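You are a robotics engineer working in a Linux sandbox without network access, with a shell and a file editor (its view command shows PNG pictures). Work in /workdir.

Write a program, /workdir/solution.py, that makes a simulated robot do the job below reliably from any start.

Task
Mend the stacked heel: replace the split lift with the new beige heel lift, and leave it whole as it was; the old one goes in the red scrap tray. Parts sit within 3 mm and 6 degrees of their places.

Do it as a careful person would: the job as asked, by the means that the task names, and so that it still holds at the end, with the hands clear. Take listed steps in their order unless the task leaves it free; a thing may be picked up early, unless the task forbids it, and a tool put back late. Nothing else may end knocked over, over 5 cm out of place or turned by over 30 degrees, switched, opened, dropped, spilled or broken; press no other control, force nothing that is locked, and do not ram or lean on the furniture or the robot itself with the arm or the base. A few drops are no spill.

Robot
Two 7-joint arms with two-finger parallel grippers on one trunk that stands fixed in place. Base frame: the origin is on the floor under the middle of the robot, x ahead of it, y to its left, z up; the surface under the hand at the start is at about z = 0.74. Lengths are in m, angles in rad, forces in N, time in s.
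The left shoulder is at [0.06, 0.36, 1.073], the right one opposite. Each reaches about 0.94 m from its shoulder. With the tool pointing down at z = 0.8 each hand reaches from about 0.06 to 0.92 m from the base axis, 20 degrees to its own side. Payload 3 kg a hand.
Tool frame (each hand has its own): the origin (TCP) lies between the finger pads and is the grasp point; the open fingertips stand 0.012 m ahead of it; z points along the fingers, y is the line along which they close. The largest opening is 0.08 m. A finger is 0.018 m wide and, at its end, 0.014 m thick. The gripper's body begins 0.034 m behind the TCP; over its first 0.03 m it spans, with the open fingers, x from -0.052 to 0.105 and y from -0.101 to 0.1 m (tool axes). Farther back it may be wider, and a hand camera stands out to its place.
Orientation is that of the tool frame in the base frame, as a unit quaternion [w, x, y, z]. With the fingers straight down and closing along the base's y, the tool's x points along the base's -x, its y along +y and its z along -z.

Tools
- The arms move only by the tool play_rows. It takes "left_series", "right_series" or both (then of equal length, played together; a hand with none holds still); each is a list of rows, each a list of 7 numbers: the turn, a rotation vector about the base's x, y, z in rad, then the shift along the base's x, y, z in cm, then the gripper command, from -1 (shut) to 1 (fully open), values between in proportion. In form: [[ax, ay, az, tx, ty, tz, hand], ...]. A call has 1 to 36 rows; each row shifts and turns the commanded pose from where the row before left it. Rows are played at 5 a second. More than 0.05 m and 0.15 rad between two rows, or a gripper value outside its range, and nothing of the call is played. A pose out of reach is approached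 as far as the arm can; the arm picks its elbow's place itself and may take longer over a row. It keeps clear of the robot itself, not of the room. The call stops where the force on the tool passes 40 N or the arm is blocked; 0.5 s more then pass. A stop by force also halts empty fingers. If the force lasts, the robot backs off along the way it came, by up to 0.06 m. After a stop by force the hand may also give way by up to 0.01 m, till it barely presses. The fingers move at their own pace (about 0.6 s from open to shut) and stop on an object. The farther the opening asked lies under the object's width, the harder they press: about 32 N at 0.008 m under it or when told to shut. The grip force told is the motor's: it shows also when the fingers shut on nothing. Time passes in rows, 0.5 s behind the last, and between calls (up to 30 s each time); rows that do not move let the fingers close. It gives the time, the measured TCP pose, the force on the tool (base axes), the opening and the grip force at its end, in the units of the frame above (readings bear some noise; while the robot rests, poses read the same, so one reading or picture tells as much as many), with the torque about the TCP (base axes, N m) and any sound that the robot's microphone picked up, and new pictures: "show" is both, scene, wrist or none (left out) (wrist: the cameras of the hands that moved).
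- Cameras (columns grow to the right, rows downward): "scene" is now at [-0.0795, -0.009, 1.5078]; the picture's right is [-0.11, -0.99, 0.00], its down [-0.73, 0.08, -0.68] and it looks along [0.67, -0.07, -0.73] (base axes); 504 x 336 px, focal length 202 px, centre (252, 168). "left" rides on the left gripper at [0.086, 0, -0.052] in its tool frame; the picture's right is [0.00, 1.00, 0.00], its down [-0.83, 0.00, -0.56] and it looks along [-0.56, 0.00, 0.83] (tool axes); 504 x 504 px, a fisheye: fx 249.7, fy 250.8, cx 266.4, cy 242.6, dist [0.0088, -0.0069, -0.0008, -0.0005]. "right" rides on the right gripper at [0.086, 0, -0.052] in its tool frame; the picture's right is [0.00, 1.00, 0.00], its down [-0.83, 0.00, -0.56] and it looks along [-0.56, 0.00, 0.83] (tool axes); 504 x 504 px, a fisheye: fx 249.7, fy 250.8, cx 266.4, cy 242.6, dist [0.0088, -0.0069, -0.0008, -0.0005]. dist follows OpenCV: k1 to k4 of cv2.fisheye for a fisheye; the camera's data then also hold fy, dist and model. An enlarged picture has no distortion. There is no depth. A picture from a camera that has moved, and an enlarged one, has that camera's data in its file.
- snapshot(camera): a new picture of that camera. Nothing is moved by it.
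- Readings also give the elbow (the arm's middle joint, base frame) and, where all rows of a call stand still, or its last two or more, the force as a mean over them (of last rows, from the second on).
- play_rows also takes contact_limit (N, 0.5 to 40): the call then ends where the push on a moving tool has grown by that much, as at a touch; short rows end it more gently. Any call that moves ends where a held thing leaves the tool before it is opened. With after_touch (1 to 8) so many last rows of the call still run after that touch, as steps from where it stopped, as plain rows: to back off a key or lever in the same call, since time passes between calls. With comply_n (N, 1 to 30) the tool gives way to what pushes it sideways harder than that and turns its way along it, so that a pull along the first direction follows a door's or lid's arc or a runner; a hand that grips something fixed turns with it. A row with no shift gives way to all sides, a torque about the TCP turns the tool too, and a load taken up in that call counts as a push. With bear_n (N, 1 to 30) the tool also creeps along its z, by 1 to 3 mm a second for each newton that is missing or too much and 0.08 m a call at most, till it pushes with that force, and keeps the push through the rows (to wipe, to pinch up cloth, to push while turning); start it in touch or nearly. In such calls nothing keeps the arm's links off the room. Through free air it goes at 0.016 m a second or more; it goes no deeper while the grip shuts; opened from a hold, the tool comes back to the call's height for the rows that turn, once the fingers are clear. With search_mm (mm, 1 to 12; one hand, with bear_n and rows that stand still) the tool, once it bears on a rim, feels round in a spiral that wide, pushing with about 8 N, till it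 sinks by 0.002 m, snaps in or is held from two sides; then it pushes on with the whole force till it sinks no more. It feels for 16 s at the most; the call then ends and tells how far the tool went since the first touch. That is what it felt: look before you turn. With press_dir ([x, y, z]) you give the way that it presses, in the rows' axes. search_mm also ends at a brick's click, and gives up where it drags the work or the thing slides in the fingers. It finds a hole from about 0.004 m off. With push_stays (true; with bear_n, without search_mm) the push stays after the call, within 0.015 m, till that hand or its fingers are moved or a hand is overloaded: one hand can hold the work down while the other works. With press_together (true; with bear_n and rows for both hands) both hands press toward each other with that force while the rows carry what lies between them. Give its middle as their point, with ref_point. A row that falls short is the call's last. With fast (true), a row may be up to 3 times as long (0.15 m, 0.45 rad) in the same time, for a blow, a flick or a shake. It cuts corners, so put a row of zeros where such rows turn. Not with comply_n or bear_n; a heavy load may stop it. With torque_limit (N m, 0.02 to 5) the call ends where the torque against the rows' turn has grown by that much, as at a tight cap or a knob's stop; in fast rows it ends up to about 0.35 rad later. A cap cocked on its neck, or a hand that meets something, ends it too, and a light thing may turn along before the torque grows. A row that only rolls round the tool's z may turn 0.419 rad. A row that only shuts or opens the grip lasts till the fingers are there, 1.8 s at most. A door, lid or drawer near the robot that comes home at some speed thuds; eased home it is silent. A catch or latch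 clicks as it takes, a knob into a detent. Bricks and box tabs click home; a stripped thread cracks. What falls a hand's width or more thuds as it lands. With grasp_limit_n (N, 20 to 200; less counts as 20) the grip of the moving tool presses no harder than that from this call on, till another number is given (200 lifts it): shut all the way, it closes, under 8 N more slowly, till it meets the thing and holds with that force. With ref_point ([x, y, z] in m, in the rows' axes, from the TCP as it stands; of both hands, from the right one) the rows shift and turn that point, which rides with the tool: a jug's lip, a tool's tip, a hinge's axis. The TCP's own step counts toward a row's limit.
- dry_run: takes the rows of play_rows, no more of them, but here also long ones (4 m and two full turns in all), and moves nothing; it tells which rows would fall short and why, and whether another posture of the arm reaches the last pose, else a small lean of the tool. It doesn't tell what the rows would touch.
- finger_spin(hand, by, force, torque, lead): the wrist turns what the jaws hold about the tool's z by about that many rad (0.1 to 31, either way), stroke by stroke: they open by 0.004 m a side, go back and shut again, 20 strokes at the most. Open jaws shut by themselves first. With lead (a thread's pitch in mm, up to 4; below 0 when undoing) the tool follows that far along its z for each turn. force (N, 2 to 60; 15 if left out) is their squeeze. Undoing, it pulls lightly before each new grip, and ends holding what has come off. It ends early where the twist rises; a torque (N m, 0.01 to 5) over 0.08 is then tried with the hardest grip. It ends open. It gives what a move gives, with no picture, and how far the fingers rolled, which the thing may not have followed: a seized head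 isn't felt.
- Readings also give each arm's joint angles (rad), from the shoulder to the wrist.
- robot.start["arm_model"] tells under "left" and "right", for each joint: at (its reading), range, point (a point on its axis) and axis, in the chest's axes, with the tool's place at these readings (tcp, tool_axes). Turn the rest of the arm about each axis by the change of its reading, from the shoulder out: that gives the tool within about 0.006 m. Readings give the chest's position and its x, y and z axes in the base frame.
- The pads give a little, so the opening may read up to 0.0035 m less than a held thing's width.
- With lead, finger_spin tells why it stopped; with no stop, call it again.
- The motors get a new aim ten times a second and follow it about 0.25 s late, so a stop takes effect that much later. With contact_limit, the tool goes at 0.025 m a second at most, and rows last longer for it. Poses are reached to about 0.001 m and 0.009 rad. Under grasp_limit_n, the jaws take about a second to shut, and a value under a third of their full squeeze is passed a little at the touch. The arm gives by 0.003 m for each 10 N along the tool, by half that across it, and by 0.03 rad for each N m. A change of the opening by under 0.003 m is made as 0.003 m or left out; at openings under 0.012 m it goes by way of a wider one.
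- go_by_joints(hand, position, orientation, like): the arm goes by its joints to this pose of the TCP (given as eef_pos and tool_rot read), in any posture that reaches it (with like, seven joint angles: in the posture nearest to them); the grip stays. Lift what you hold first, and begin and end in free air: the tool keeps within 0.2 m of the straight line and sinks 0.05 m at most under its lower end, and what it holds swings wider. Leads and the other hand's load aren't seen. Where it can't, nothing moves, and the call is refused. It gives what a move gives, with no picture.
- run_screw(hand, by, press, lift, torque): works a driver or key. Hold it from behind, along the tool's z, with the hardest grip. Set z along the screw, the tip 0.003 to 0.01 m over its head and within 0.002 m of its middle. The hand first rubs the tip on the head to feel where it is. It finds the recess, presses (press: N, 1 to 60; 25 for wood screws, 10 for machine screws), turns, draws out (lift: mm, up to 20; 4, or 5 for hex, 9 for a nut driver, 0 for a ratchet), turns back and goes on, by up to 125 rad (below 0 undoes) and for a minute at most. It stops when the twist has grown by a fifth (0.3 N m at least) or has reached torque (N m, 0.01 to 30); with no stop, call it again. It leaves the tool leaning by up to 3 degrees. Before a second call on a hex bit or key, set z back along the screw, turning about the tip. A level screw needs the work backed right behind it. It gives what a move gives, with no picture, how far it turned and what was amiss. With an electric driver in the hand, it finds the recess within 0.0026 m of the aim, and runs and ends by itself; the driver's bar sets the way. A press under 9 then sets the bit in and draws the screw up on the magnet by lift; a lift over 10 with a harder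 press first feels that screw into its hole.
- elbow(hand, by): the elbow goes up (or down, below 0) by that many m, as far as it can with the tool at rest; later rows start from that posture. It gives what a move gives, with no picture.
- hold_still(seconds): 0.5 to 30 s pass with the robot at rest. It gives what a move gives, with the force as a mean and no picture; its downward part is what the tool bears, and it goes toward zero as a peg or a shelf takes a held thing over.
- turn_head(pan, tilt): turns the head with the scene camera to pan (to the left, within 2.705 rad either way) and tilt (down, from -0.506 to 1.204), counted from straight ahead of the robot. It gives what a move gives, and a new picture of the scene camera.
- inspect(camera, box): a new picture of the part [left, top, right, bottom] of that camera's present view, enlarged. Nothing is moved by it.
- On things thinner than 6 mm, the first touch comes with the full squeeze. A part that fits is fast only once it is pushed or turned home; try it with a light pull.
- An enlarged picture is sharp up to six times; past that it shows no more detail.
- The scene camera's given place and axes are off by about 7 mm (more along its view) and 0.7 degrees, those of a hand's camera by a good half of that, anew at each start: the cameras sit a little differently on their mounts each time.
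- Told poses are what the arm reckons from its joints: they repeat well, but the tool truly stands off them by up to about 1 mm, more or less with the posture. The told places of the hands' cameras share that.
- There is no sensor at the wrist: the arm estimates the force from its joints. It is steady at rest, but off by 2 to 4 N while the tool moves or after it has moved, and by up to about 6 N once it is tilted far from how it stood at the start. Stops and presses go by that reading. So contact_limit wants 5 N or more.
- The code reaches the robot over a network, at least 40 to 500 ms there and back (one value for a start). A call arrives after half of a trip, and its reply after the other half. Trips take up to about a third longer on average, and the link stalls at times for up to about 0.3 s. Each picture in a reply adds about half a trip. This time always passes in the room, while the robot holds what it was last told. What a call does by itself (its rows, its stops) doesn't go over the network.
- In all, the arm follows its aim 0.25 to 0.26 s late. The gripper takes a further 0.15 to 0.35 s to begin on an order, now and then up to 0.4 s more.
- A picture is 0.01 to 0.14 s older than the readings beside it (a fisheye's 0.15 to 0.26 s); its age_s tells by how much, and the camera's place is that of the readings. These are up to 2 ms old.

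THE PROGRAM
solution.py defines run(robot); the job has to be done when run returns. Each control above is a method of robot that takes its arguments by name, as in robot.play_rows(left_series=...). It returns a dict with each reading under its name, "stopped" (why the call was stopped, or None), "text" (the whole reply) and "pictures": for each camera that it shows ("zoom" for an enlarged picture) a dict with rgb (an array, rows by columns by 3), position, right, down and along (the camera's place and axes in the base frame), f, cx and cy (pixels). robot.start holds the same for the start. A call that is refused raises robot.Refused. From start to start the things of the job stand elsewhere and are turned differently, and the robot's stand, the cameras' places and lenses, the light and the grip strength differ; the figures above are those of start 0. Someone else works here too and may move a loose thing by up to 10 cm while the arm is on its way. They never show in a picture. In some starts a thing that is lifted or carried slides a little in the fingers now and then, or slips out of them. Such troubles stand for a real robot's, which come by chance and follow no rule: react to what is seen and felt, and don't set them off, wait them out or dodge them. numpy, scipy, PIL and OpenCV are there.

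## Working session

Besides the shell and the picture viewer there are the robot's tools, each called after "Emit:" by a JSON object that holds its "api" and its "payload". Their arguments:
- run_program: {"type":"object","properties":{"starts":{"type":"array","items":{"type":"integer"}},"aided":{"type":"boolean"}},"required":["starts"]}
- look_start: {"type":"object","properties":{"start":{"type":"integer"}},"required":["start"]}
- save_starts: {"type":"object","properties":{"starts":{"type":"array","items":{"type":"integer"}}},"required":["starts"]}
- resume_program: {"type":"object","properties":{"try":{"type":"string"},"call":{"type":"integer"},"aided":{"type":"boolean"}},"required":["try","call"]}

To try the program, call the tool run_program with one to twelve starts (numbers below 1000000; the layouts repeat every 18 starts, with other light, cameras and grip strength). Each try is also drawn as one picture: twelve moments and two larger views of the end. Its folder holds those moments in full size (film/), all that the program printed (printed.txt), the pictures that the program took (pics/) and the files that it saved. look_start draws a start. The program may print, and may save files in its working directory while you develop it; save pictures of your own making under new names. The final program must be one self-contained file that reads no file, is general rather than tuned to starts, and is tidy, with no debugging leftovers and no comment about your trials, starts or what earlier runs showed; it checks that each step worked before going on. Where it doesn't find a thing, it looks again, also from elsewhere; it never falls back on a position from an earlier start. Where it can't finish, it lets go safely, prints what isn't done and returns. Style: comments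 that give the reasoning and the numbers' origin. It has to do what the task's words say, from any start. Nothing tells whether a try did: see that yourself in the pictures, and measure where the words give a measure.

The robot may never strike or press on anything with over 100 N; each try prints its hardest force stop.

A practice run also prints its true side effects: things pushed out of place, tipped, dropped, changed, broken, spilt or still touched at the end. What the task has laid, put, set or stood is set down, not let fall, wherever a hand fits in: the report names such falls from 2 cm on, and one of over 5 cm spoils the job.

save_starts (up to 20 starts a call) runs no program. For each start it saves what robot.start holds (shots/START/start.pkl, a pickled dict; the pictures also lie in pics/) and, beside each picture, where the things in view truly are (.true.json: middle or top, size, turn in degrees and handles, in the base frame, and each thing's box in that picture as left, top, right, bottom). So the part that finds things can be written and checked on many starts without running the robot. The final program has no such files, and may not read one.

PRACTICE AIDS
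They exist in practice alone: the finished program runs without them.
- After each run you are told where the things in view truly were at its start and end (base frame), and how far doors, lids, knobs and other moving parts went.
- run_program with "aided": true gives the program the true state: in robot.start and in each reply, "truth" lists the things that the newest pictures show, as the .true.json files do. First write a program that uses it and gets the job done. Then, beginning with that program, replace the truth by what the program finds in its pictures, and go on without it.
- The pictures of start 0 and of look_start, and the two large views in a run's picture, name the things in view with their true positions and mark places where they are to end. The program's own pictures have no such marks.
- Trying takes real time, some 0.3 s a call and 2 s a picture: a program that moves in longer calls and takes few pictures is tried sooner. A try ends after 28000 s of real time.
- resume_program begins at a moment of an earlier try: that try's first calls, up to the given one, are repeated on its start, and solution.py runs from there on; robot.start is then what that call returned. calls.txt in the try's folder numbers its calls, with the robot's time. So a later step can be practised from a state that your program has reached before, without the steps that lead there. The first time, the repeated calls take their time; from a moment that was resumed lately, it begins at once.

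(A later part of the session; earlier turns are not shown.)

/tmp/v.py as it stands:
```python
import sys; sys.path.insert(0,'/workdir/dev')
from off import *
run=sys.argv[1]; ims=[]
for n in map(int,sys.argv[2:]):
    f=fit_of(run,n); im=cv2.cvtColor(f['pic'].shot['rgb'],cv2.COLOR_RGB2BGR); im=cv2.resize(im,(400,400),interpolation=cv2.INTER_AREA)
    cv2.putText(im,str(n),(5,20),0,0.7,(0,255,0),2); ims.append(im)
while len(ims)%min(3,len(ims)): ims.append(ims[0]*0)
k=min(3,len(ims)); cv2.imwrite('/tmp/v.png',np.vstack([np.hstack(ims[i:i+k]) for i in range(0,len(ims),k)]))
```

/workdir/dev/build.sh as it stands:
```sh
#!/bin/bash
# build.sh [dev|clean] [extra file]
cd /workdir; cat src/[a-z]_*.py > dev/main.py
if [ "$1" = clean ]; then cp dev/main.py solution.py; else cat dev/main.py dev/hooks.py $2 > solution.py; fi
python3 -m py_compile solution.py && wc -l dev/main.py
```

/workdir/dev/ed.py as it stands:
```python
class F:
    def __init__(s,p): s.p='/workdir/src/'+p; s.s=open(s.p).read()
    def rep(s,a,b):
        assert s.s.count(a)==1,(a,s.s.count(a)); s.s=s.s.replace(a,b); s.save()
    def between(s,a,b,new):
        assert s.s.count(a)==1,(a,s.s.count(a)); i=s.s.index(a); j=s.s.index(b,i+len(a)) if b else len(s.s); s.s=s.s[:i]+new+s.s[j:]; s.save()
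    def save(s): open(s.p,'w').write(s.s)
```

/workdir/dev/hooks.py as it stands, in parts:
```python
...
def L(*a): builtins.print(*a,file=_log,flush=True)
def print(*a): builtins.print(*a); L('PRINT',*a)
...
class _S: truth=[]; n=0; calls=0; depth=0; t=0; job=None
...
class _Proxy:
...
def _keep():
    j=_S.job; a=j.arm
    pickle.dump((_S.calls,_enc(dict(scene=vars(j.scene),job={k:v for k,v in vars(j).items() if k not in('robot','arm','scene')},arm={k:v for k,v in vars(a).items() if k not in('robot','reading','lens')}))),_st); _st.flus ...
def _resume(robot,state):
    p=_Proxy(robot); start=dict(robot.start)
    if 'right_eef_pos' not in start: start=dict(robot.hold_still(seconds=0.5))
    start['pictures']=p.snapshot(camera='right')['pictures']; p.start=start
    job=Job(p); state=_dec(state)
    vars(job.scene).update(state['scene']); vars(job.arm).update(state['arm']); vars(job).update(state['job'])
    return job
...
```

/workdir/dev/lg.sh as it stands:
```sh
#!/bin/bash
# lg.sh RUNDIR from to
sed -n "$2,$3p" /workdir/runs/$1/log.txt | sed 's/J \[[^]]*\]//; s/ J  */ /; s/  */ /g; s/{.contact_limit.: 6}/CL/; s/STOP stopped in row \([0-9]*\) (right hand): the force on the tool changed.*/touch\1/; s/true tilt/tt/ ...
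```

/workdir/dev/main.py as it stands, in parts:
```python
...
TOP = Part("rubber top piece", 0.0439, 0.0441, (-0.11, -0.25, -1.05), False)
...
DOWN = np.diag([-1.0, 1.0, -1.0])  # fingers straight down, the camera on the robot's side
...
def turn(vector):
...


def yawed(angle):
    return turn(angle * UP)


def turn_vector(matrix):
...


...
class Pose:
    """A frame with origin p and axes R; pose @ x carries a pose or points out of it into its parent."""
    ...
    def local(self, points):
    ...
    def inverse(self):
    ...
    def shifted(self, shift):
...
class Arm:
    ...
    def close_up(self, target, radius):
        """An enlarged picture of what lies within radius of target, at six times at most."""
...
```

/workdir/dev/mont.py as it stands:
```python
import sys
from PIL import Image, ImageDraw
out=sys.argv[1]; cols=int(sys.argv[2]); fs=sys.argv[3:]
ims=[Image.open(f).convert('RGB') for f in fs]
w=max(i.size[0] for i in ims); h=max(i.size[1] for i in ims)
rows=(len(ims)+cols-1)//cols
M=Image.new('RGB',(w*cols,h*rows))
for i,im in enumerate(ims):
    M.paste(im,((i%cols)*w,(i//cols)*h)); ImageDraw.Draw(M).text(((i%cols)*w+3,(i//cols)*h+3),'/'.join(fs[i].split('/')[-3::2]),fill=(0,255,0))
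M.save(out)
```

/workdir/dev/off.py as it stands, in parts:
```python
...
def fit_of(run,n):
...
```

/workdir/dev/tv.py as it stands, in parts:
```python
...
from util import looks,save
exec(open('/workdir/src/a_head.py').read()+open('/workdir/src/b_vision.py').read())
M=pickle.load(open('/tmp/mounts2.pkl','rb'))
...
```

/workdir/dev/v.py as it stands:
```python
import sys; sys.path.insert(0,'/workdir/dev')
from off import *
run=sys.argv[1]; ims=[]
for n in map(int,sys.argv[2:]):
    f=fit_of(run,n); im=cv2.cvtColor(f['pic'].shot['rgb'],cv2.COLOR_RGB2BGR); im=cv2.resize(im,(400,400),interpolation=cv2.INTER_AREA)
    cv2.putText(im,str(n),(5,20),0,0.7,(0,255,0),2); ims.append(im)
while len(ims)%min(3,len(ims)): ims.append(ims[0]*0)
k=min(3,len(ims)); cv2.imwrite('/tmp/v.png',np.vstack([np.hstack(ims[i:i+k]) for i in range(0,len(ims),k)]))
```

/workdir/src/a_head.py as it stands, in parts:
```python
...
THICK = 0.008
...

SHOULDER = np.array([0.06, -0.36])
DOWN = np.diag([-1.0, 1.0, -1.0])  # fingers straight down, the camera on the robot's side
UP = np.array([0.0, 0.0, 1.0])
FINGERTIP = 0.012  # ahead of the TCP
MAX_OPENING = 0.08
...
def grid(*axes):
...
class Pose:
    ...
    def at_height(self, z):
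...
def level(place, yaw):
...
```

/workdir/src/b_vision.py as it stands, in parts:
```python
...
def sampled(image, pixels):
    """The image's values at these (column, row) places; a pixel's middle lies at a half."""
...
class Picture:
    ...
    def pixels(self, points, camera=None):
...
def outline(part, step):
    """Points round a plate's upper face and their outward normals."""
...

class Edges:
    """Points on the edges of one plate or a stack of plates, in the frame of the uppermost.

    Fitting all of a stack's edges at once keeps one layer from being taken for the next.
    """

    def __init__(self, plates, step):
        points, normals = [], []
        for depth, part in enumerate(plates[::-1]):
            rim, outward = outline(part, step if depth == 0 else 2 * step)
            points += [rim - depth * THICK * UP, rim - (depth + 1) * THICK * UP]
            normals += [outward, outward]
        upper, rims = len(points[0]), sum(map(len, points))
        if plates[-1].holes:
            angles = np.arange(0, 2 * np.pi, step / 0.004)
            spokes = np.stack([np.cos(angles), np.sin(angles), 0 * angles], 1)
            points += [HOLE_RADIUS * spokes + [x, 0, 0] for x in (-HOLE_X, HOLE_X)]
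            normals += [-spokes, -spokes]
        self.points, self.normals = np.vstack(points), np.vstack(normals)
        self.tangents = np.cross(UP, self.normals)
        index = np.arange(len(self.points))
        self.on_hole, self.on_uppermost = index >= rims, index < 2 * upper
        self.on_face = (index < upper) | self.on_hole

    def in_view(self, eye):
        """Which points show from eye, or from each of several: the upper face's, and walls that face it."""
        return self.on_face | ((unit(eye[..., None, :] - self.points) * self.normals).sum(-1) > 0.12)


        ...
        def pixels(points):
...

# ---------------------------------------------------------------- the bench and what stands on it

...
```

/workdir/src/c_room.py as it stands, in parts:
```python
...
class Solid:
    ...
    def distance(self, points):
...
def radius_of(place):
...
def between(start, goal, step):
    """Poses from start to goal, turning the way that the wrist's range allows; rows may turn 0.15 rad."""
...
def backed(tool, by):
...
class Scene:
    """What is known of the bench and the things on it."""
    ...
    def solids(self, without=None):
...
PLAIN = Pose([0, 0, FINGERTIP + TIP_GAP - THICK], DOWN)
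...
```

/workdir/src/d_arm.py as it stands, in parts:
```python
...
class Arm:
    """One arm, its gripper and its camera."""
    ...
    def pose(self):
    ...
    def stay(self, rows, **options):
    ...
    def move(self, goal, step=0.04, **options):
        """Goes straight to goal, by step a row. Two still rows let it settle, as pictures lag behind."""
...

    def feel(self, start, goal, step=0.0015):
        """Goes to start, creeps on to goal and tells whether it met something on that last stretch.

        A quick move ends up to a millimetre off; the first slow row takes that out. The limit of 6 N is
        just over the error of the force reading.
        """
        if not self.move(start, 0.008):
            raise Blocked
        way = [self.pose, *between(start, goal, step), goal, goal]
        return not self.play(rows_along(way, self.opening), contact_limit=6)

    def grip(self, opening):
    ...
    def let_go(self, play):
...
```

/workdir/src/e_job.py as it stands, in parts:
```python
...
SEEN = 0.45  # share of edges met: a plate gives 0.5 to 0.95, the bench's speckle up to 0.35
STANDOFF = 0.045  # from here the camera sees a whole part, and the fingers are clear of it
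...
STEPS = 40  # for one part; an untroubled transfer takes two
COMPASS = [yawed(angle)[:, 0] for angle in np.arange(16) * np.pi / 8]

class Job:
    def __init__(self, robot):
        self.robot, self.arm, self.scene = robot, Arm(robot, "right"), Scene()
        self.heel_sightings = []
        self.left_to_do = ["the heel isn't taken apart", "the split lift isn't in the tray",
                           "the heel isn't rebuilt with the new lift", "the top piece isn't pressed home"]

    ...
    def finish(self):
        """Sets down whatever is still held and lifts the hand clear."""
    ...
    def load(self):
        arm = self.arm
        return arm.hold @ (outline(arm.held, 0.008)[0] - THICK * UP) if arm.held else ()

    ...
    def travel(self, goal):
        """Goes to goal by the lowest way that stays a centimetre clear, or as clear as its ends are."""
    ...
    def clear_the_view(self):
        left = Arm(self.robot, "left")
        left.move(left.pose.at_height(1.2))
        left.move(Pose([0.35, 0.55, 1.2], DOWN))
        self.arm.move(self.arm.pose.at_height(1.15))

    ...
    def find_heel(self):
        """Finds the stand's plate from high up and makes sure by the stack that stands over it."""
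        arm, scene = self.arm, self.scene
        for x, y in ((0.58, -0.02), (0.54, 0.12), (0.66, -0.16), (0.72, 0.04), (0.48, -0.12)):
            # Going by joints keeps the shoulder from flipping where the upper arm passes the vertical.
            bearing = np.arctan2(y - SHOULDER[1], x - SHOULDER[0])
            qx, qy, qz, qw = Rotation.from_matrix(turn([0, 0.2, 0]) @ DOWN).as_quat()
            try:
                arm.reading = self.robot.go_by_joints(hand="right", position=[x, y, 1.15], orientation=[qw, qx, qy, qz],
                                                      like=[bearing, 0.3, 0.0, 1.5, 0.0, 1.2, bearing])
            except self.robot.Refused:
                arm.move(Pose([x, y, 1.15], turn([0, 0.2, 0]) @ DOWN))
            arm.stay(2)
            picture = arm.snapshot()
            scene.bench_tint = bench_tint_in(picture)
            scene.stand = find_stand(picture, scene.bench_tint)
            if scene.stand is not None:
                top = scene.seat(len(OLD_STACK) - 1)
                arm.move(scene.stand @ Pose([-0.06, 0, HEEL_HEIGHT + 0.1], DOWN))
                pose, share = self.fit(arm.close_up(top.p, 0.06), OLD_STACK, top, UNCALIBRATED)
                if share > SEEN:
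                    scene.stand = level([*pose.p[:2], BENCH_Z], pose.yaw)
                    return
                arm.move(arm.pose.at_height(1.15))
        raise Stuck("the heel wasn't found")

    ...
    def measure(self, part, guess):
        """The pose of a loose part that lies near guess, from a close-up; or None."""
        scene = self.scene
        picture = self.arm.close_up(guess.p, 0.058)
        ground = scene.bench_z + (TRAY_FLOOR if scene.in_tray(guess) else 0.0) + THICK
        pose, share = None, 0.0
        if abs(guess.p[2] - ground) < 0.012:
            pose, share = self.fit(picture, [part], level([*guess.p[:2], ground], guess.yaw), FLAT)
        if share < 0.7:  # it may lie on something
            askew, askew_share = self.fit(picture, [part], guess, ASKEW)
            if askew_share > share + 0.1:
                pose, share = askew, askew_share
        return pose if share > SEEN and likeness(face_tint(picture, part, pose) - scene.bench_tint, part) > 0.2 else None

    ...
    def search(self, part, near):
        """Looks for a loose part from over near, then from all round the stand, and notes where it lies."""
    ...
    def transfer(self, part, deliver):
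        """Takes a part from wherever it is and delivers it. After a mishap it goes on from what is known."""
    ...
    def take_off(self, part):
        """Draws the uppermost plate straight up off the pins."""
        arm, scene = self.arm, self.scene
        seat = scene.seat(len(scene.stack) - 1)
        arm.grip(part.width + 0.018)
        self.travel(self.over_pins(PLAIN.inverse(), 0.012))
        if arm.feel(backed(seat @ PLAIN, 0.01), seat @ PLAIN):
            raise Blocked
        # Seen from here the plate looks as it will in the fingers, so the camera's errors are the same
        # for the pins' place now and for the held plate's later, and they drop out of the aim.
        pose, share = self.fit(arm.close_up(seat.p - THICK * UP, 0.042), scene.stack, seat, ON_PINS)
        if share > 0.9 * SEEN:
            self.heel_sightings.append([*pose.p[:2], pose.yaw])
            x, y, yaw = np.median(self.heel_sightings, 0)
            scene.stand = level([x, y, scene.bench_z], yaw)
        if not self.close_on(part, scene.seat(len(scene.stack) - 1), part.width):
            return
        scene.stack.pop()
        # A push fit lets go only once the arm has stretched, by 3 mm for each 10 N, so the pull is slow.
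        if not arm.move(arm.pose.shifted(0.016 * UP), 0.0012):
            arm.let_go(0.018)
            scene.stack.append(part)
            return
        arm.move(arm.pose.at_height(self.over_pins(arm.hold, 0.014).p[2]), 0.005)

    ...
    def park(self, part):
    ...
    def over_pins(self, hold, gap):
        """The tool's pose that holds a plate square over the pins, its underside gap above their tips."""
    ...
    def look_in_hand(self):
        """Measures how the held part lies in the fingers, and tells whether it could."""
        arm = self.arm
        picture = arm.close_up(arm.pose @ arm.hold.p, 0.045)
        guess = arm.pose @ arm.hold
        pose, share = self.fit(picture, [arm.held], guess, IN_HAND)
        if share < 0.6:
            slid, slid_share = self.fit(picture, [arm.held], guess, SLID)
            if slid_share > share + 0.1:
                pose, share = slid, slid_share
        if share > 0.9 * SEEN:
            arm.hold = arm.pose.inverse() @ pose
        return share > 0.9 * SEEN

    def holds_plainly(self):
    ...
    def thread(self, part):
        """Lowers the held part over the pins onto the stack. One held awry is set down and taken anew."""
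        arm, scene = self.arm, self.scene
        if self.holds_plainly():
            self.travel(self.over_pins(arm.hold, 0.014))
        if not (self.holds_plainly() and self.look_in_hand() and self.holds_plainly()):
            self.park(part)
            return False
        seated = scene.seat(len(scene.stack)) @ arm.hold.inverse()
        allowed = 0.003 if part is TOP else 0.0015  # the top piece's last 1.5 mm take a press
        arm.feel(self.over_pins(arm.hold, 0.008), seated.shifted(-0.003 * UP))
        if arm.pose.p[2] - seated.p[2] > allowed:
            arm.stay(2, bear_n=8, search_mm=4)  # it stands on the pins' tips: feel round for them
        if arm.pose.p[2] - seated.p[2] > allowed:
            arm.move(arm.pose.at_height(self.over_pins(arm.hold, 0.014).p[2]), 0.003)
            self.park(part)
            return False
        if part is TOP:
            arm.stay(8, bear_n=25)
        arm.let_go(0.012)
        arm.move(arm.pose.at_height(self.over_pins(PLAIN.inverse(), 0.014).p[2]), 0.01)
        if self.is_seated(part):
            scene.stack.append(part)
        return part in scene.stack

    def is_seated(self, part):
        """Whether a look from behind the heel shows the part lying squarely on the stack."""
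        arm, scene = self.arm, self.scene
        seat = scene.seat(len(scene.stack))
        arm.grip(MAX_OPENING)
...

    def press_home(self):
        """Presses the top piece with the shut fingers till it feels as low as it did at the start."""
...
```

```bash
cd /workdir; cat > dev/ik.py <<'EOF'
import sys; sys.path.insert(0,'/workdir/dev')
from off import *
M=pickle.load(open('/workdir/shots/0/start.pkl','rb'))['arm_model']
def fk(h,q):
    m=M[h]; T=Pose(); pts=[]
    for a,p,ax,v in zip(m['at'],m['point'],m['axis'],q):
        pts.append(T@np.array(p)+[0,0,1.0733])
        R=turn(np.array(ax)*(v-a)); T=T@Pose(np.array(p)-R@p,R)
    t=T@Pose(m['tcp'],np.array(m['tool_axes']).T); return t.shifted([0,0,1.0733]),pts
def ik(h,goal,q0):
    r=np.array(M[h]['range'])
    def f(q):
        t,_=fk(h,q); return np.r_[t.p-goal.p,0.3*turn_vector(turn(turn_vector(t.R))@goal.R.T),0.001*(q-q0)]
    s=least_squares(f,np.clip(q0,r[:,0]+1e-3,r[:,1]-1e-3),bounds=(r[:,0],r[:,1])); return s.x,np.linalg.norm(f(s.x)[:6])
def follow(h,q,goal):
    a=fk(h,q)[0]; a=Pose(a.p,turn(turn_vector(a.R))); rv=turn_vector(goal.R@a.R.T)
    for s in np.linspace(0,1,12): q,e=ik(h,Pose(a.p+s*(goal.p-a.p),turn(s*rv)@a.R),q)
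    return q,e
if __name__=='__main__':
  for P in ([0.42,0,1.12],[0.5,0,1.12]):
    for h,sg in(('right',1),('left',-1)):
        for yaw in(0,1.57,-1.57):
            q,e=follow(h,np.array([0.5,0.3,0,1.9,0,0.9,0.5]),Pose(P,yawed(yaw)@DOWN))
            g=Pose(P,turn([sg*np.pi/2,0,0])@yawed(yaw)@DOWN)
            q,e=follow(h,q,g); print(P,h,yaw,np.round(q,2),'%.4f'%e,'elbow',np.round(fk(h,q)[1][3],2),'wrist',np.round(fk(h,q)[1][4],2),'cam',np.round(g.R[:,0]))
EOF
python3 dev/ik.py; python3 dev/v.py 028_start16 8 29 30; cp /tmp/v.png /tmp/v1.png; python3 dev/v.py 028_start12 8 29 30; python3 dev/mont.py /tmp/v.png 1 /tmp/v1.png /tmp/v.png
```

```text
[0.42, 0, 1.12] right 0 [ 0.9  -0.25 -0.41  2.58  1.88  1.16 -0.87] 0.0000 elbow [ 0.08 -0.38  1.4 ] wrist [ 0.36 -0.21  1.19] cam [-1.  0.  0.]
[0.42, 0, 1.12] right 1.57 [ 0.86 -0.24 -0.37  2.58  1.88  1.17 -2.44] 0.0000 elbow [ 0.08 -0.38  1.4 ] wrist [ 0.36 -0.21  1.19] cam [-0. -0. -1.]
[0.42, 0, 1.12] right -1.57 [-0.09 -0.27  0.53  2.6   1.97  1.37  0.77] 0.0000 elbow [ 0.05 -0.32  1.4 ] wrist [ 0.36 -0.21  1.18] cam [-0.  0.  1.]
[0.42, 0, 1.12] left 0 [ 0.9  -0.25 -0.41  2.58  1.88  1.16 -0.87] 0.0000 elbow [0.08 0.38 1.4 ] wrist [0.36 0.21 1.19] cam [-1.  0.  0.]
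[0.42, 0, 1.12] left 1.57 [-0.09 -0.27  0.53  2.6   1.97  1.37  0.77] 0.0000 elbow [0.05 0.32 1.4 ] wrist [0.36 0.21 1.18] cam [-0. -0.  1.]
[0.42, 0, 1.12] left -1.57 [ 0.86 -0.24 -0.37  2.58  1.88  1.17 -2.44] 0.0000 elbow [0.08 0.38 1.4 ] wrist [0.36 0.21 1.19] cam [-0.  0. -1.]
[0.5, 0, 1.12] right 0 [ 0.57 -0.02 -0.19  2.36  1.84  1.29 -0.81] 0.0000 elbow [ 0.13 -0.33  1.39] wrist [ 0.44 -0.21  1.18] cam [-1.  0.  0.]
[0.5, 0, 1.12] right 1.57 [ 0.48 -0.02 -0.1   2.36  1.84  1.3  -2.38] 0.0000 elbow [ 0.13 -0.33  1.39] wrist [ 0.44 -0.21  1.18] cam [-0. -0. -1.]
[0.5, 0, 1.12] right -1.57 [ 2.62  0.04 -2.24  2.36  1.86  1.32  0.77] 0.0000 elbow [ 0.13 -0.32  1.39] wrist [ 0.44 -0.21  1.18] cam [-0.  0.  1.]
[0.5, 0, 1.12] left 0 [ 0.57 -0.02 -0.19  2.36  1.84  1.29 -0.81] 0.0000 elbow [0.13 0.33 1.39] wrist [0.44 0.21 1.18] cam [-1.  0.  0.]
[0.5, 0, 1.12] left 1.57 [ 2.62  0.04 -2.24  2.36  1.86  1.32  0.77] 0.0000 elbow [0.13 0.32 1.39] wrist [0.44 0.21 1.18] cam [-0. -0.  1.]
[0.5, 0, 1.12] left -1.57 [ 0.48 -0.02 -0.1   2.36  1.84  1.3  -2.38] 0.0000 elbow [0.13 0.33 1.39] wrist [0.44 0.21 1.18] cam [-0.  0. -1.]
```

View /tmp/v.png

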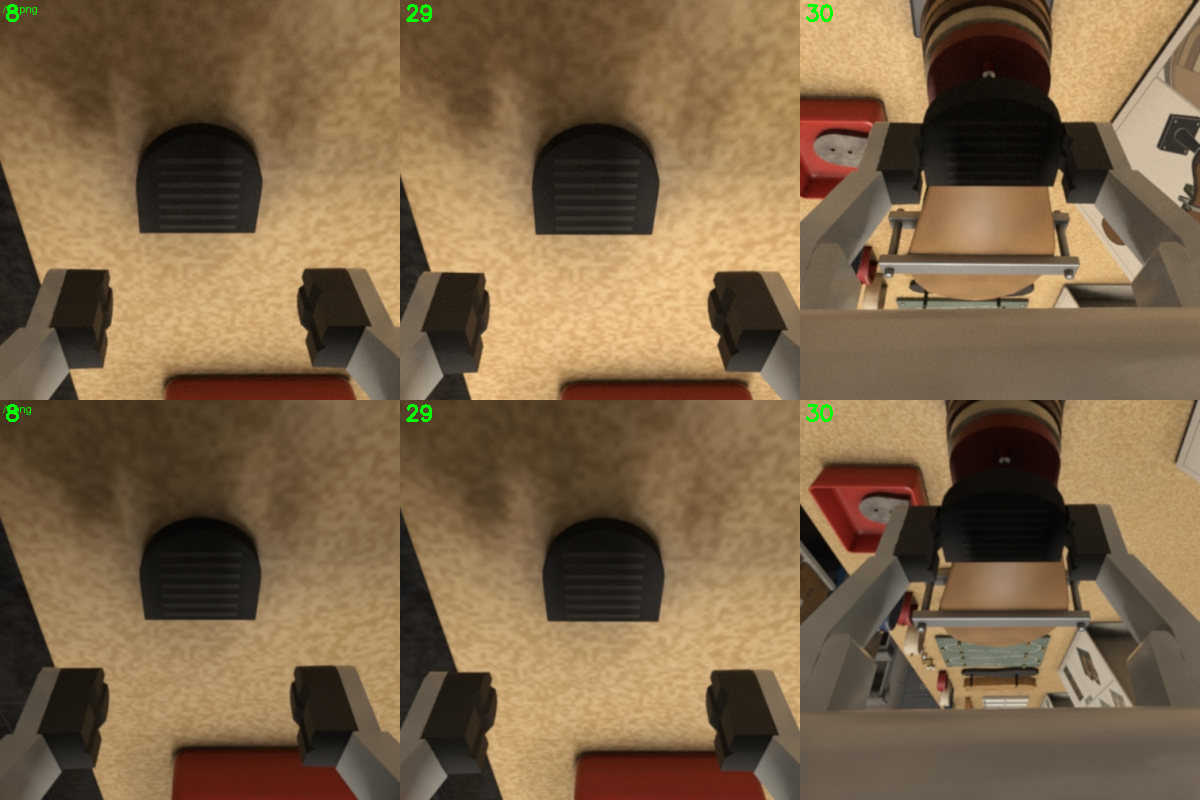

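```bash
cd /workdir; cat > /tmp/e2.py <<'EOF'
import sys; sys.path.insert(0,'/workdir/dev')
from ed import F
j=F('e_job.py'); d=F('d_arm.py'); b=F('b_vision.py'); c=F('c_room.py'); a=F('a_head.py')
d.rep('''    def feel(self, start, goal, step=0.0015):''','''    def swing(self, goal):
        """Goes to goal by the joints, so that the shoulder doesn't flip where the upper arm passes the vertical."""
        bearing = np.arctan2(*(goal.p[:2] * (MIRROR if self.hand == "left" else 1) - SHOULDER)[::-1])
        x, y, z, w = Rotation.from_matrix(goal.R).as_quat()
        try:
            self.reading = self.robot.go_by_joints(hand=self.hand, position=goal.p.tolist(), orientation=[w, x, y, z],
                                                   like=[bearing, 0.3, 0.0, 1.5, 0.0, 1.2, bearing])
        except self.robot.Refused:
            self.move(goal)

    def feel(self, start, goal, step=0.0015):''')
a.rep("SHOULDER = np.array([0.06, -0.36])\n","SHOULDER, MIRROR = np.array([0.06, -0.36]), np.array([1, -1])  # the right one; the left is its mirror image\n")
j.between("            # Going by joints keeps","            arm.stay(2)\n","            arm.swing(Pose([x, y, 1.15], turn([0, 0.2, 0]) @ DOWN))\n")
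j.rep('''        self.robot, self.arm, self.scene = robot, Arm(robot, "right"), Scene()
''','''        self.arm, self.left, self.scene = Arm(robot, "right"), Arm(robot, "left"), Scene()
''')
j.rep('''        left = Arm(self.robot, "left")
        left.move(left.pose.at_height(1.2))
        left.move(Pose([0.35, 0.55, 1.2], DOWN))
''','''        self.left.move(self.left.pose.at_height(LEFT_REST.p[2]))
        self.left.move(LEFT_REST)
''')
j.rep("COMPASS = [","LEFT_REST = Pose([0.35, 0.55, 1.2], DOWN)\nMEETING = np.array([0.56, -0.08, 1.12])  # of the two hands: level wrists there clear the leaflet by 6 cm\nCOMPASS = [")
j.rep('''    def is_seated(self, part):''','''    def turn_over(self):
        """Hands the held part to the left hand, which takes it from its other face and sets it down."""
        arm, left, scene = self.arm, self.left, self.scene
        part = arm.held
        reach = np.maximum(radius_of(scene.bare), radius_of(scene.bare[:, :2] * MIRROR))
        room = np.min([solid.distance(scene.bare + z * UP) for solid in scene.solids() for z in (0, 0.1)], 0)
        place = scene.bare[np.argmax(np.minimum(room, 0.16) - np.abs(reach - 0.6) / 10 - (reach > 0.72))]
        down = level(place + THICK * UP, 0.0) @ PLAIN
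        try:
            self.travel(Pose(MEETING, DOWN))
            arm.move(Pose(MEETING, turn([np.pi / 2, 0, 0]) @ yawed(-np.pi / 2) @ DOWN))
            # The fingers face each other and close crosswise, the left ones ending flush with the far face.
            take = Pose(arm.pose @ arm.hold.p, turn([-np.pi / 2, 0, 0]) @ DOWN) @ Pose([0, 0, -FINGERTIP])
            left.swing(Pose(MEETING + [0, 0.35, 0], DOWN))
            left.move(backed(take, 0.15))
            if left.feel(backed(take, 0.02), take):
                raise Blocked
            left.grip(0.0)
            if abs(left.width - part.length) > 0.005:
                raise Blocked
            arm.let_go(0.02)
            left.held = part
            arm.move(backed(arm.pose, 0.1), 0.02)
            arm.move(Pose(MEETING - [0, 0.32, 0], DOWN))
            for goal in (Pose(MEETING, DOWN), down.shifted(0.26 * UP), down.shifted(STANDOFF * UP)):
                left.move(goal, 0.03)
            left.feel(down.shifted(0.014 * UP), down.shifted(-0.008 * UP))
        finally:
            left.let_go(MAX_OPENING)
            left.move(backed(left.pose, 0.1), 0.02)
            left.move(Pose([*left.pose.p[:2], MEETING[2]], left.pose.R))
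            left.swing(LEFT_REST)
        self.search(part, place)

    def is_seated(self, part):''')
b.rep('''# ---------------------------------------------------------------- the bench and what stands on it''','''def ribbing(picture, pose):
    """How strongly the top piece's face repeats at the 5 mm pitch of its ribs, against other pitches."""
    x = np.arange(-0.012, 0.018, 0.0004)
    face = pose @ grid(x, np.linspace(-0.01, 0.01, 21), [0.0]).reshape(len(x), -1, 3)
    profile = sampled(picture.logs, picture.pixels(face)).mean((1, 2))
    profile = (profile - np.polyval(np.polyfit(x, profile, 3), x)) * np.hanning(len(x))
    return np.abs(np.exp(2j * np.pi * x / np.array([[0.005], [0.0085], [0.0034]])) @ profile) / len(x) * 4


# ---------------------------------------------------------------- the bench and what stands on it''')
EOF
python3 /tmp/e2.py; sed -i "s/if k not in('robot','arm','scene')/if k not in('robot','arm','scene','left')/" dev/hooks.py
sed -i "s/start\['pictures'\]=p.snapshot(camera='right')\['pictures'\]; p.start=start/start['pictures']={**p.snapshot(camera='left')['pictures'],**p.snapshot(camera='right')['pictures']}; p.start=start/" dev/hooks.py
dev/build.sh dev; cat > /tmp/r.py <<'EOF'
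import sys,glob,re; sys.path.insert(0,'/workdir/dev')
from off import *
for d in sorted(glob.glob('/workdir/runs/0[12][28]_*')):
    out=[]
    for l in open(d+'/log.txt'):
        m=re.search(r"FIT(\d+) rubber top piece 1 (\S+)",l)
        if m:
            f=fit_of(d.split('/')[-1],int(m.group(1))); out.append(m.group(2)[2:4]+str(np.round(1e3*ribbing(f['pic'],f['pose'])).astype(int)))
    print(d[-11:],*out)
EOF
python3 /tmp/r.py; grep -n -A3 ">thread rubber" runs/028_start16/log.txt | cut -c1-100;  grep -n -B3 ">thread rubber" runs/028_start16/log.txt | cut -c1-100
```

```text
1412 dev/main.py
/012_start0 FL[172   3   3]
/012_start2 FL[167   5   5] FL[160   2   3] IN[115  19  20] [165   6   2]
/012_start3 FL[170   6   2] FL[174   4   4] IN[120   7  10] [170   2   5]
/012_start4 FL[167  10   5] FL[166   4   2] FL[191   4   3] FL[138   2   3] FL[138   4   2] FL[180   6   2] IN[124  12   2] [174   2   8]
/012_start5 FL[166   1   4] FL[165   4  13] IN[128   8   9] [179   2   3]
/012_start6 FL[162  11   3] FL[161  10   2] IN[112   8   8] [166   6   1]
/012_start7 FL[180   5   7] FL[171   2   3] IN[136   9   4] [177  13   6]
/012_start8 FL[166  11   1] FL[168   2   5] IN[120   2   1] [170  10   3]
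/012_start9 FL[170   8   3] FL[162  11   7] IN[115   8   6] [160  16   2]
/018_start0
/022_start0
/028_start0 FL[170   6   2] FL[180   2   3] IN[121  17  15] [170   6   2]
028_start11 FL[179   2   4] FL[173   4   3] IN[134  15   6] [178   1   3]
028_start12 FL[161   3   3] FL[159   6   3] IN[104  14  11] [164   8   2]
028_start13 FL[168   7   3] FL[171   8   6] IN[121   7  13] [175   3   4]
028_start14 FL[175  17   8] FL[178   8   9] IN[126   2   6] [181   9   2]
028_start15 FL[182   4   6] FL[175   4   3] IN[129  14  11] [181  16   4]
028_start16 FL[168   5   4] FL[161   3   4] IN[129  22  13] [160   6   5]
028_start17 FL[174   9   3] FL[180  10   6] IN[132   9   8] [173  15   4]
350:  >thread rubber top piece
351-    #187 t384.9 r 13  T(0.5707 0.0214 0.9047 y1 t1) w0.0426 F [1.3, 1.2, -2.2] J [0.5, 0.5, 0.2,
352-    >look_in_hand
353-      FIT030 rubber top piece 1 ['IN_HAND'] P(0.5700 0.0214 0.8983 y0.8 t0.9) q0.69 err [-0.1  0
347-      #185 t379.2 r 1  T(0.5760 -0.1682 0.7538 y1 t1) w0.0409 F [1.3, -0.8, -0.3] J    
348-    <close_on True
349-    #186 t381.5 r 7  T(0.5751 -0.1678 0.7986 y1 t1) w0.0409 F [1.9, 0.2, -1.8] J    
350:  >thread rubber top piece
```

```bash
cd /workdir; cat > /tmp/e3.py <<'EOF'
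import sys; sys.path.insert(0,'/workdir/dev')
from ed import F
j=F('e_job.py'); b=F('b_vision.py')
b.between('def ribbing(picture, pose):','# ---------------------------------------------------------------- the bench and what','''def shows_tread(picture, pose):
    """Whether the top piece's visible face is its tread, whose ribs lie 5 mm apart.

    They make the log brightness swing by 0.1 or more at that pitch, a smooth face by 0.02 at most.
    """
    x = np.arange(-0.012, 0.018, 0.0004)
    face = pose @ grid(x, np.linspace(-0.01, 0.01, 21), [0.0]).reshape(len(x), -1, 3)
    profile = sampled(picture.logs, picture.pixels(face)).mean((1, 2))
    profile -= np.polyval(np.polyfit(x, profile, 3), x)
    swing = 2 * abs(np.average(profile * np.exp(2j * np.pi * x / 0.005), weights=np.hanning(len(x))))
    print('swing', swing)
    return swing > 0.05


''')
j.rep('''        """Measures how the held part lies in the fingers, and tells whether it could."""
        arm = self.arm
        picture = arm.close_up(arm.pose @ arm.hold.p, 0.045)
        guess''','''        """Measures how the held part lies in the fingers. Gives the picture, or None where it can't."""
        arm = self.arm
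        picture = arm.close_up(arm.pose @ arm.hold.p, 0.045)
        guess''')
j.rep('''        if share > 0.9 * SEEN:
            arm.hold = arm.pose.inverse() @ pose
        return share > 0.9 * SEEN
''','''        if share < 0.9 * SEEN:
            return None
        arm.hold = arm.pose.inverse() @ pose
        return picture
''')
j.rep('''        if self.holds_plainly():
            self.travel(self.over_pins(arm.hold, 0.014))
        if not (self.holds_plainly() and self.look_in_hand() and self.holds_plainly()):
            self.park(part)
            return False
''','''        picture = None
        if self.holds_plainly():
            self.travel(self.over_pins(arm.hold, 0.014))
            picture = self.look_in_hand()
        if picture is None or not self.holds_plainly():
            self.park(part)
            return False
        if part is TOP and not shows_tread(picture, arm.pose @ arm.hold):  # a lift's two faces are alike
            print("The top piece lies upside down; turning it over.")
            self.turn_over(part)
            return False
''')
j.rep("    def turn_over(self):","    def turn_over(self, part):")
j.rep("        part = arm.held\n        reach","        reach")
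j.rep("allowed = 0.003 if part is TOP else 0.0015  # the top piece's last 1.5 mm take a press","""# On the pins' tips a lift stands 13 mm high or more, the top piece 5 mm; its last 1.5 mm take a press.
        allowed = 0.003 if part is TOP else 0.008""")
EOF
python3 /tmp/e3.py; cat > /tmp/c.py <<'EOF'
job.look_in_hand()
job.turn_over(TOP)
job.transfer(TOP, job.thread)
job.press_home()
job.finish()
EOF
python3 dev/resume.py 028_start16 187 /tmp/c.py
```

```text
1424 dev/main.py
```

Emit:
{"api": "resume_program", "payload": {"try": "028_start16", "call": 187, "aided": true}}

```text
start 16: the program ran to its end; ended at 632 s after 107 calls; force stops 0; side effects: none; picture: runs/029_start16/film.png
truly, at the start (base frame, m): heel lift middle [0.426, 0.004, 0.744], turned -154.0 degrees; heel lift middle [0.57, 0.02, 0.852], turned 0.0 degrees; heel lift middle [0.57, 0.02, 0.86], turned 0.0 degrees; heel lift middle [0.57, 0.02, 0.868], turned 0.0 degrees; rubber top piece middle [0.57, 0.02, 0.876], turned 0.0 degrees; split lift middle [0.57, 0.02, 0.844], turned 0.0 degrees; red scrap tray top [0.79, -0.13, 0.744], turned 0.0 degrees; heel leaflet middle [0.694, 0.268, 0.873], turned -11.0 degrees
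truly, at the end (base frame, m): heel lift middle [0.571, 0.021, 0.844], turned 0.0 degrees; heel lift middle [0.57, 0.02, 0.852], turned 0.0 degrees; heel lift middle [0.57, 0.02, 0.86], turned 0.0 degrees; heel lift middle [0.57, 0.021, 0.868], turned 0.0 degrees; rubber top piece middle [0.57, 0.02, 0.876], turned 0.0 degrees; split lift middle [0.793, -0.127, 0.748], turned 78.0 degrees; red scrap tray top [0.79, -0.13, 0.744], turned 0.0 degrees; heel leaflet middle [0.694, 0.268, 0.873], turned -11.0 degrees; scrap tray middle [0.79, -0.13, 0.755], turned 0.0 degrees
swing 0.007890130488329485
The top piece lies upside down; turning it over.
swing 0.12052220274379492
```

```bash
cd /workdir; dev/lg.sh 029_start16 1 75 150 | grep -v "^ *[<>]\(spot\|find\|plan\|measure\|close_on\)"; grep -E "FIT" runs/029_start16/log.txt | sed 's/  */ /g' | cut -c1-150
```

```text
>look_in_hand
 FIT001 rubber top piece 1 ['IN_HAND'] P(0.5702 0.0220 0.8983 y0.9 t0.7) q0.68 err [ 0.2 1. -0.7] yaw 0.9 tt 0 truehold [ 0.5 -0.6 -0.2] tint [-0.11 -
>turn_over rubber top piece
 #4 t389.4 r 10 T(0.5600 -0.0808 1.1209 y0 t0) w0.0428 F [1.8, 0.6, -1.4] 
 #5 t395.6 r 27 P(0.5605 -0.0806 1.1206 y-90.0 t90.0) w0.0428 F [-1.0, -0.7, 0.6] 
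 #6 t398.3 l 0 T(0.5601 0.2712 1.1205 y-0 t0) w0.0800 F [0.8, -0.1, -1.1] 
 #7 t402.8 l 15 P(0.5616 0.0862 1.1208 y179.8 t89.9) w0.0800 F [1.7, -1.5, -4.5] 
 #8 t407.5 l 19 P(0.5613 -0.0410 1.1195 y-179.7 t89.8) w0.0800 F [1.1, -1.2, -4.3] 
 #9 t411.6 l 17 CL P(0.5612 -0.0617 1.1215 y179.8 t89.8) w0.0800 F [2.0, -0.2, -4.2] 
 #10 t413.9 l 1 P(0.5612 -0.0617 1.1220 y179.8 t89.8) w0.0433 F [1.7, 0.0, -2.3] 
 #11 t415.3 r 1 P(0.5604 -0.0805 1.1205 y-90.2 t90.0) w0.0629 F [1.2, 1.2, 1.5] 
 #12 t417.6 r 8 P(0.5598 -0.1808 1.1207 y-90.0 t90.0) w0.0629 F [0.9, 1.7, 1.0] 
 #13 t423.8 r 27 T(0.5594 -0.4005 1.1202 y-0 t0) w0.0629 F [2.4, 0.8, 0.8] 
 #14 t427.6 l 15 T(0.5592 -0.0794 1.1186 y0 t0) w0.0433 F [0.7, 0.6, -0.4] 
 #15 t430.2 l 9 T(0.3955 -0.1394 1.0140 y-0 t1) w0.0433 F [1.2, -0.6, -0.2] 
 #16 t432.9 l 10 T(0.3955 -0.1388 0.7984 y-0 t0) w0.0433 F [1.0, -0.7, -0.2] 
 #17 t434.9 l 6 T(0.3958 -0.1389 0.7678 y0 t0) w0.0433 F [1.4, -0.4, -0.2] 
 #18 t438.2 l 18 CL T(0.3955 -0.1388 0.7535 y-0 t0) w0.0433 F [0.5, -0.7, 1.4] STOP stopped in row 13 (left hand): the force on the tool changed by as
 #19 t439.8 l 1 T(0.3955 -0.1388 0.7535 y-0 t0) w0.0800 F [0.4, -0.7, 1.4] 
 #20 t442.2 l 8 T(0.3945 -0.1378 0.8531 y-0 t0) w0.0800 F [1.5, 0.1, -0.2] 
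 #21 t444.8 l 9 T(0.3944 -0.1378 1.1210 y-0 t0) w0.0800 F [1.0, -0.6, -0.8] 
 #22 t448.2 l 0 T(0.3497 0.5501 1.1997 y0 t0) w0.0800 F [1.3, -0.2, 0.3] 
 >search rubber top piece [ 0.3954 -0.1389 0.7397]
 #23 t449.4 r 1 T(0.5594 -0.4005 1.1202 y-0 t0) w0.0798 F [2.5, -0.7, -1.0] 
 >overlook [ 0.3954 -0.1389 0.7397] 0.0000
 #24 t452.8 r 13 T(0.4350 -0.1380 0.9795 y-0 t0) w0.0798 F [2.5, -0.1, -0.4] 
 >looks_like rubber top piece P(0.3944 -0.1399 0.7477 y90.0 t0.0)
 <looks_like True
 FIT002 rubber top piece 1 ['FLAT'] P(0.3954 -0.1386 0.7477 y90.7 t0.0) q1.00 err [ 0.4 0.4 -0.3] yaw 0.7 tt 180 tint [-0.13 -0.29 -1.3 ]
>transfer rubber top piece 
 >pick_up rubber top piece
 dry every row is in reach
 #28 t456.2 r 1 T(0.4351 -0.1381 0.9795 y-0 t0) w0.0578 F [2.7, 0.0, -0.3] 
 #29 t459.9 r 15 T(0.3946 -0.1388 0.7989 y91 t0) w0.0578 F [2.4, 1.4, -1.6] 
 FIT003 rubber top piece 1 ['FLAT'] P(0.3954 -0.1378 0.7475 y90.9 t0.1) q0.62 err [ 0.4 1.2 -0.5] yaw 0.9 tt 180 tint [-0.1 -0.23 -1.89]
 FIT004 rubber top piece 1 ['ASKEW'] P(0.3953 -0.1382 0.7443 y91.3 t9.4) q0.80 err [ 0.2 1.5 -3.7] yaw 1.3 tt 180 tint [-0.1 -0.23 -1.89]
 >pick_up rubber top piece
 dry every row is in reach
 #32 t462.3 r 1 T(0.3946 -0.1388 0.7989 y91 t0) w0.0578 F [2.5, 1.6, -1.7] 
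 #33 t463.8 r 3 T(0.3959 -0.1340 0.7971 y91 t2) w0.0578 F [2.0, -0.4, -0.4] 
 FIT005 rubber top piece 1 ['FLAT'] P(0.3953 -0.1375 0.7475 y90.8 t0.1) q0.76 err [ 0.3 1.4 -0.5] yaw 0.8 tt 180 tint [-0.11 -0.24 -1.75]
 #35 t466.5 r 6 T(0.3951 -0.1303 0.7713 y91 t11) w0.0578 F [0.8, 2.5, -0.3] 
 #36 t469.8 r 12 CL T(0.3949 -0.1338 0.7562 y91 t12) w0.0578 F [1.0, 0.2, -2.1] 
 #37 t471.6 r 1 T(0.3952 -0.1339 0.7556 y91 t12) w0.0409 F [0.7, 0.0, -2.0] 
 #38 t473.8 r 7 T(0.3948 -0.1291 0.8005 y91 t12) w0.0409 F [1.4, -0.6, -1.7] 
 >thread rubber top piece
 >park rubber top piece
 >parking_place
 <parking_place T(0.3841 0.0262 0.7558 y0 t12)
 #39 t478.0 r 17 T(0.3847 0.0268 0.8011 y1 t12) w0.0409 F [1.4, -0.4, -0.5] 
 >set_down rubber top piece T(0.3841 0.0262 0.7558 y0 t12)
 #40 t480.2 r 7 T(0.3843 0.0263 0.7671 y0 t11) w0.0409 F [1.8, -2.5, -1.0] 
 #41 t483.8 r 19 CL T(0.3845 0.0262 0.7558 y1 t12) w0.0409 F [1.7, -0.4, -0.6] touch14
 #42 t485.2 r 1 T(0.3844 0.0263 0.7558 y1 t12) w0.0479 F [1.5, -0.6, -0.7] 
 #43 t487.5 r 7 T(0.3837 0.0262 0.8005 y1 t12) w0.0479 F [1.7, 0.7, -1.0] 
 FIT006 rubber top piece 1 ['FLAT'] P(0.3809 0.0269 0.7476 y0.6 t0.1) q0.94 err [ 0.9 0.9 -0.4] yaw 0.6 tt 180 tint [-0.12 -0.26 -1.77]
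 <park True
 FIT001 rubber top piece 1 ['IN_HAND'] P(0.5702 0.0220 0.8983 y0.9 t0.7) q0.68 err [ 0.2 1. -0.7] yaw 0.9 true tilt 0 truehold [ 0.5 -0.6 -0.2] tint [
 FIT002 rubber top piece 1 ['FLAT'] P(0.3954 -0.1386 0.7477 y90.7 t0.0) q1.00 err [ 0.4 0.4 -0.3] yaw 0.7 true tilt 180 tint [-0.13 -0.29 -1.3 ]
 FIT003 rubber top piece 1 ['FLAT'] P(0.3954 -0.1378 0.7475 y90.9 t0.1) q0.62 err [ 0.4 1.2 -0.5] yaw 0.9 true tilt 180 tint [-0.1 -0.23 -1.89]
 FIT004 rubber top piece 1 ['ASKEW'] P(0.3953 -0.1382 0.7443 y91.3 t9.4) q0.80 err [ 0.2 1.5 -3.7] yaw 1.3 true tilt 180 tint [-0.1 -0.23 -1.89]
 FIT005 rubber top piece 1 ['FLAT'] P(0.3953 -0.1375 0.7475 y90.8 t0.1) q0.76 err [ 0.3 1.4 -0.5] yaw 0.8 true tilt 180 tint [-0.11 -0.24 -1.75]
 FIT006 rubber top piece 1 ['FLAT'] P(0.3809 0.0269 0.7476 y0.6 t0.1) q0.94 err [ 0.9 0.9 -0.4] yaw 0.6 true tilt 180 tint [-0.12 -0.26 -1.77]
 FIT007 rubber top piece 1 ['FLAT'] P(0.3810 0.0266 0.7475 y0.6 t0.1) q0.92 err [ 1. 0.6 -0.5] yaw 0.6 true tilt 180 tint [-0.13 -0.28 -1.58]
 FIT008 rubber top piece 1 ['IN_HAND'] P(0.5702 0.0218 0.8985 y0.6 t0.7) q0.61 err [ 1.2 1.8 -0.5] yaw 0.6 true tilt 180 truehold [ 0.9 -1. -0.4] tint
 FIT009 rubber top piece 1 ['FLAT'] P(0.3945 -0.1392 0.7477 y90.7 t0.0) q0.99 err [ 0.5 -0.2 -0.3] yaw 0.7 true tilt 0 tint [-0.13 -0.29 -1.15]
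 FIT010 rubber top piece 1 ['FLAT'] P(0.3945 -0.1379 0.7475 y90.6 t0.1) q0.91 err [ 0.5 1.1 -0.5] yaw 0.6 true tilt 0 tint [-0.1 -0.23 -1.72]
 FIT011 rubber top piece 1 ['IN_HAND'] P(0.5701 0.0220 0.8997 y1.2 t0.4) q0.63 err [ 1.1 1.1 -0.3] yaw 1.2 true tilt 0 truehold [ 1. -0.4 -0.6] tint [
 FIT012 rubber top piece 1 [] P(0.5713 0.0212 0.8794 y0.4 t0.1) q0.83 err [ 1.3 1.2 -0.6] yaw 0.4 true tilt 0 tint [-0.13 -0.28 -1.34]
```

View /workdir/runs/029_start16/film.png

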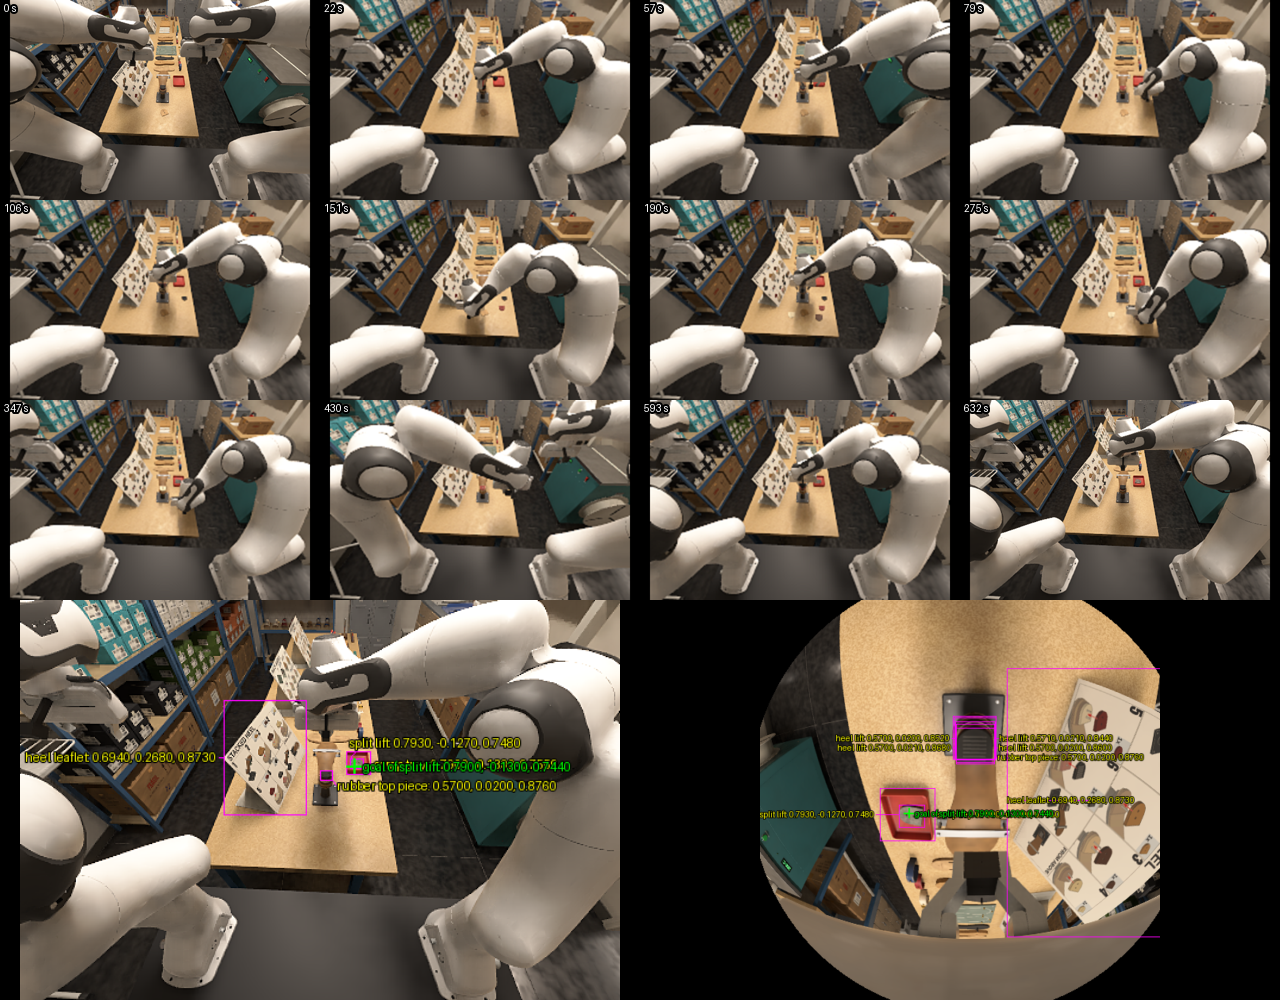

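```bash
cd /workdir; cat > /tmp/e4.py <<'EOF'
import sys; sys.path.insert(0,'/workdir/dev')
from ed import F
j=F('e_job.py'); b=F('b_vision.py')
b.rep("    print('swing', swing)\n","")
j.rep('''            if askew_share > share + 0.1:
                pose, share = askew, askew_share''','''            if askew_share > share + 0.1 and (askew @ underside(part))[:, 2].min() > scene.bench_z - 0.003:
                pose, share = askew, askew_share''')
j.rep("arm.hold @ (outline(arm.held, 0.008)[0] - THICK * UP)","arm.hold @ underside(arm.held)")
b.rep('''class Edges:''','''def underside(part):
    return outline(part, 0.008)[0] - THICK * UP


class Edges:''')
EOF
python3 /tmp/e4.py; cat > dev/drops.py <<'EOF'

# ======== development only: lets go of carried parts to exercise the recoveries ========
_get=_Proxy.__getattr__
class _D: rng=None; n={}
def _getattr(s,name):
    call=_get(s,name)
    if name!='play_rows': return call
    def play(**k):
        j=_S.job; rows=k.get('right_series')
        if _D.rng is None: _D.rng=np.random.default_rng(int(abs(sum(s.start['right_eef_pos']))*1e5)+SEED)
        if not(j and rows and j.arm.held and len(k)==1 and len(rows)>6): return call(**k)
        path=j.arm.pose.p+np.cumsum(np.array(rows)[:,3:6],0)/100
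        if np.linalg.norm(path[-1,:2]-j.arm.pose.p[:2])<0.05 or j.arm.pose.p[2]>1.1: return call(**k)
        key=(j.arm.held.name,len(j.left_to_do))
        if _D.n.get(key,0)>=1 or _D.rng.random()>0.6: return call(**k)
        _D.n[key]=1
        d=np.linalg.norm(path[:,:2]-j.scene.stand.p[:2],axis=1)
        near=np.nonzero(d[:-2]<0.075)[0]
        i=int(_D.rng.choice(near)) if len(near) and _D.rng.random()<0.6 else int(_D.rng.integers(len(rows)-2))
        g=min(1,2*(j.arm.width+0.012)/0.08-1)
        L('DROP',key,'row',i,'of',len(rows),'at',np.round(j.scene.stand.local(path[i]),3))
        call(right_series=rows[:i]+[r[:6]+[g] for r in rows[i:i+3]])
        r=dict(call(right_series=[[0]*6+[-1]])); r['stopped']='the held thing left the tool'
        return r
    return play
_Proxy.__getattr__=_getattr
SEED=0
EOF
dev/build.sh dev dev/drops.py
```

```text
1427 dev/main.py
```

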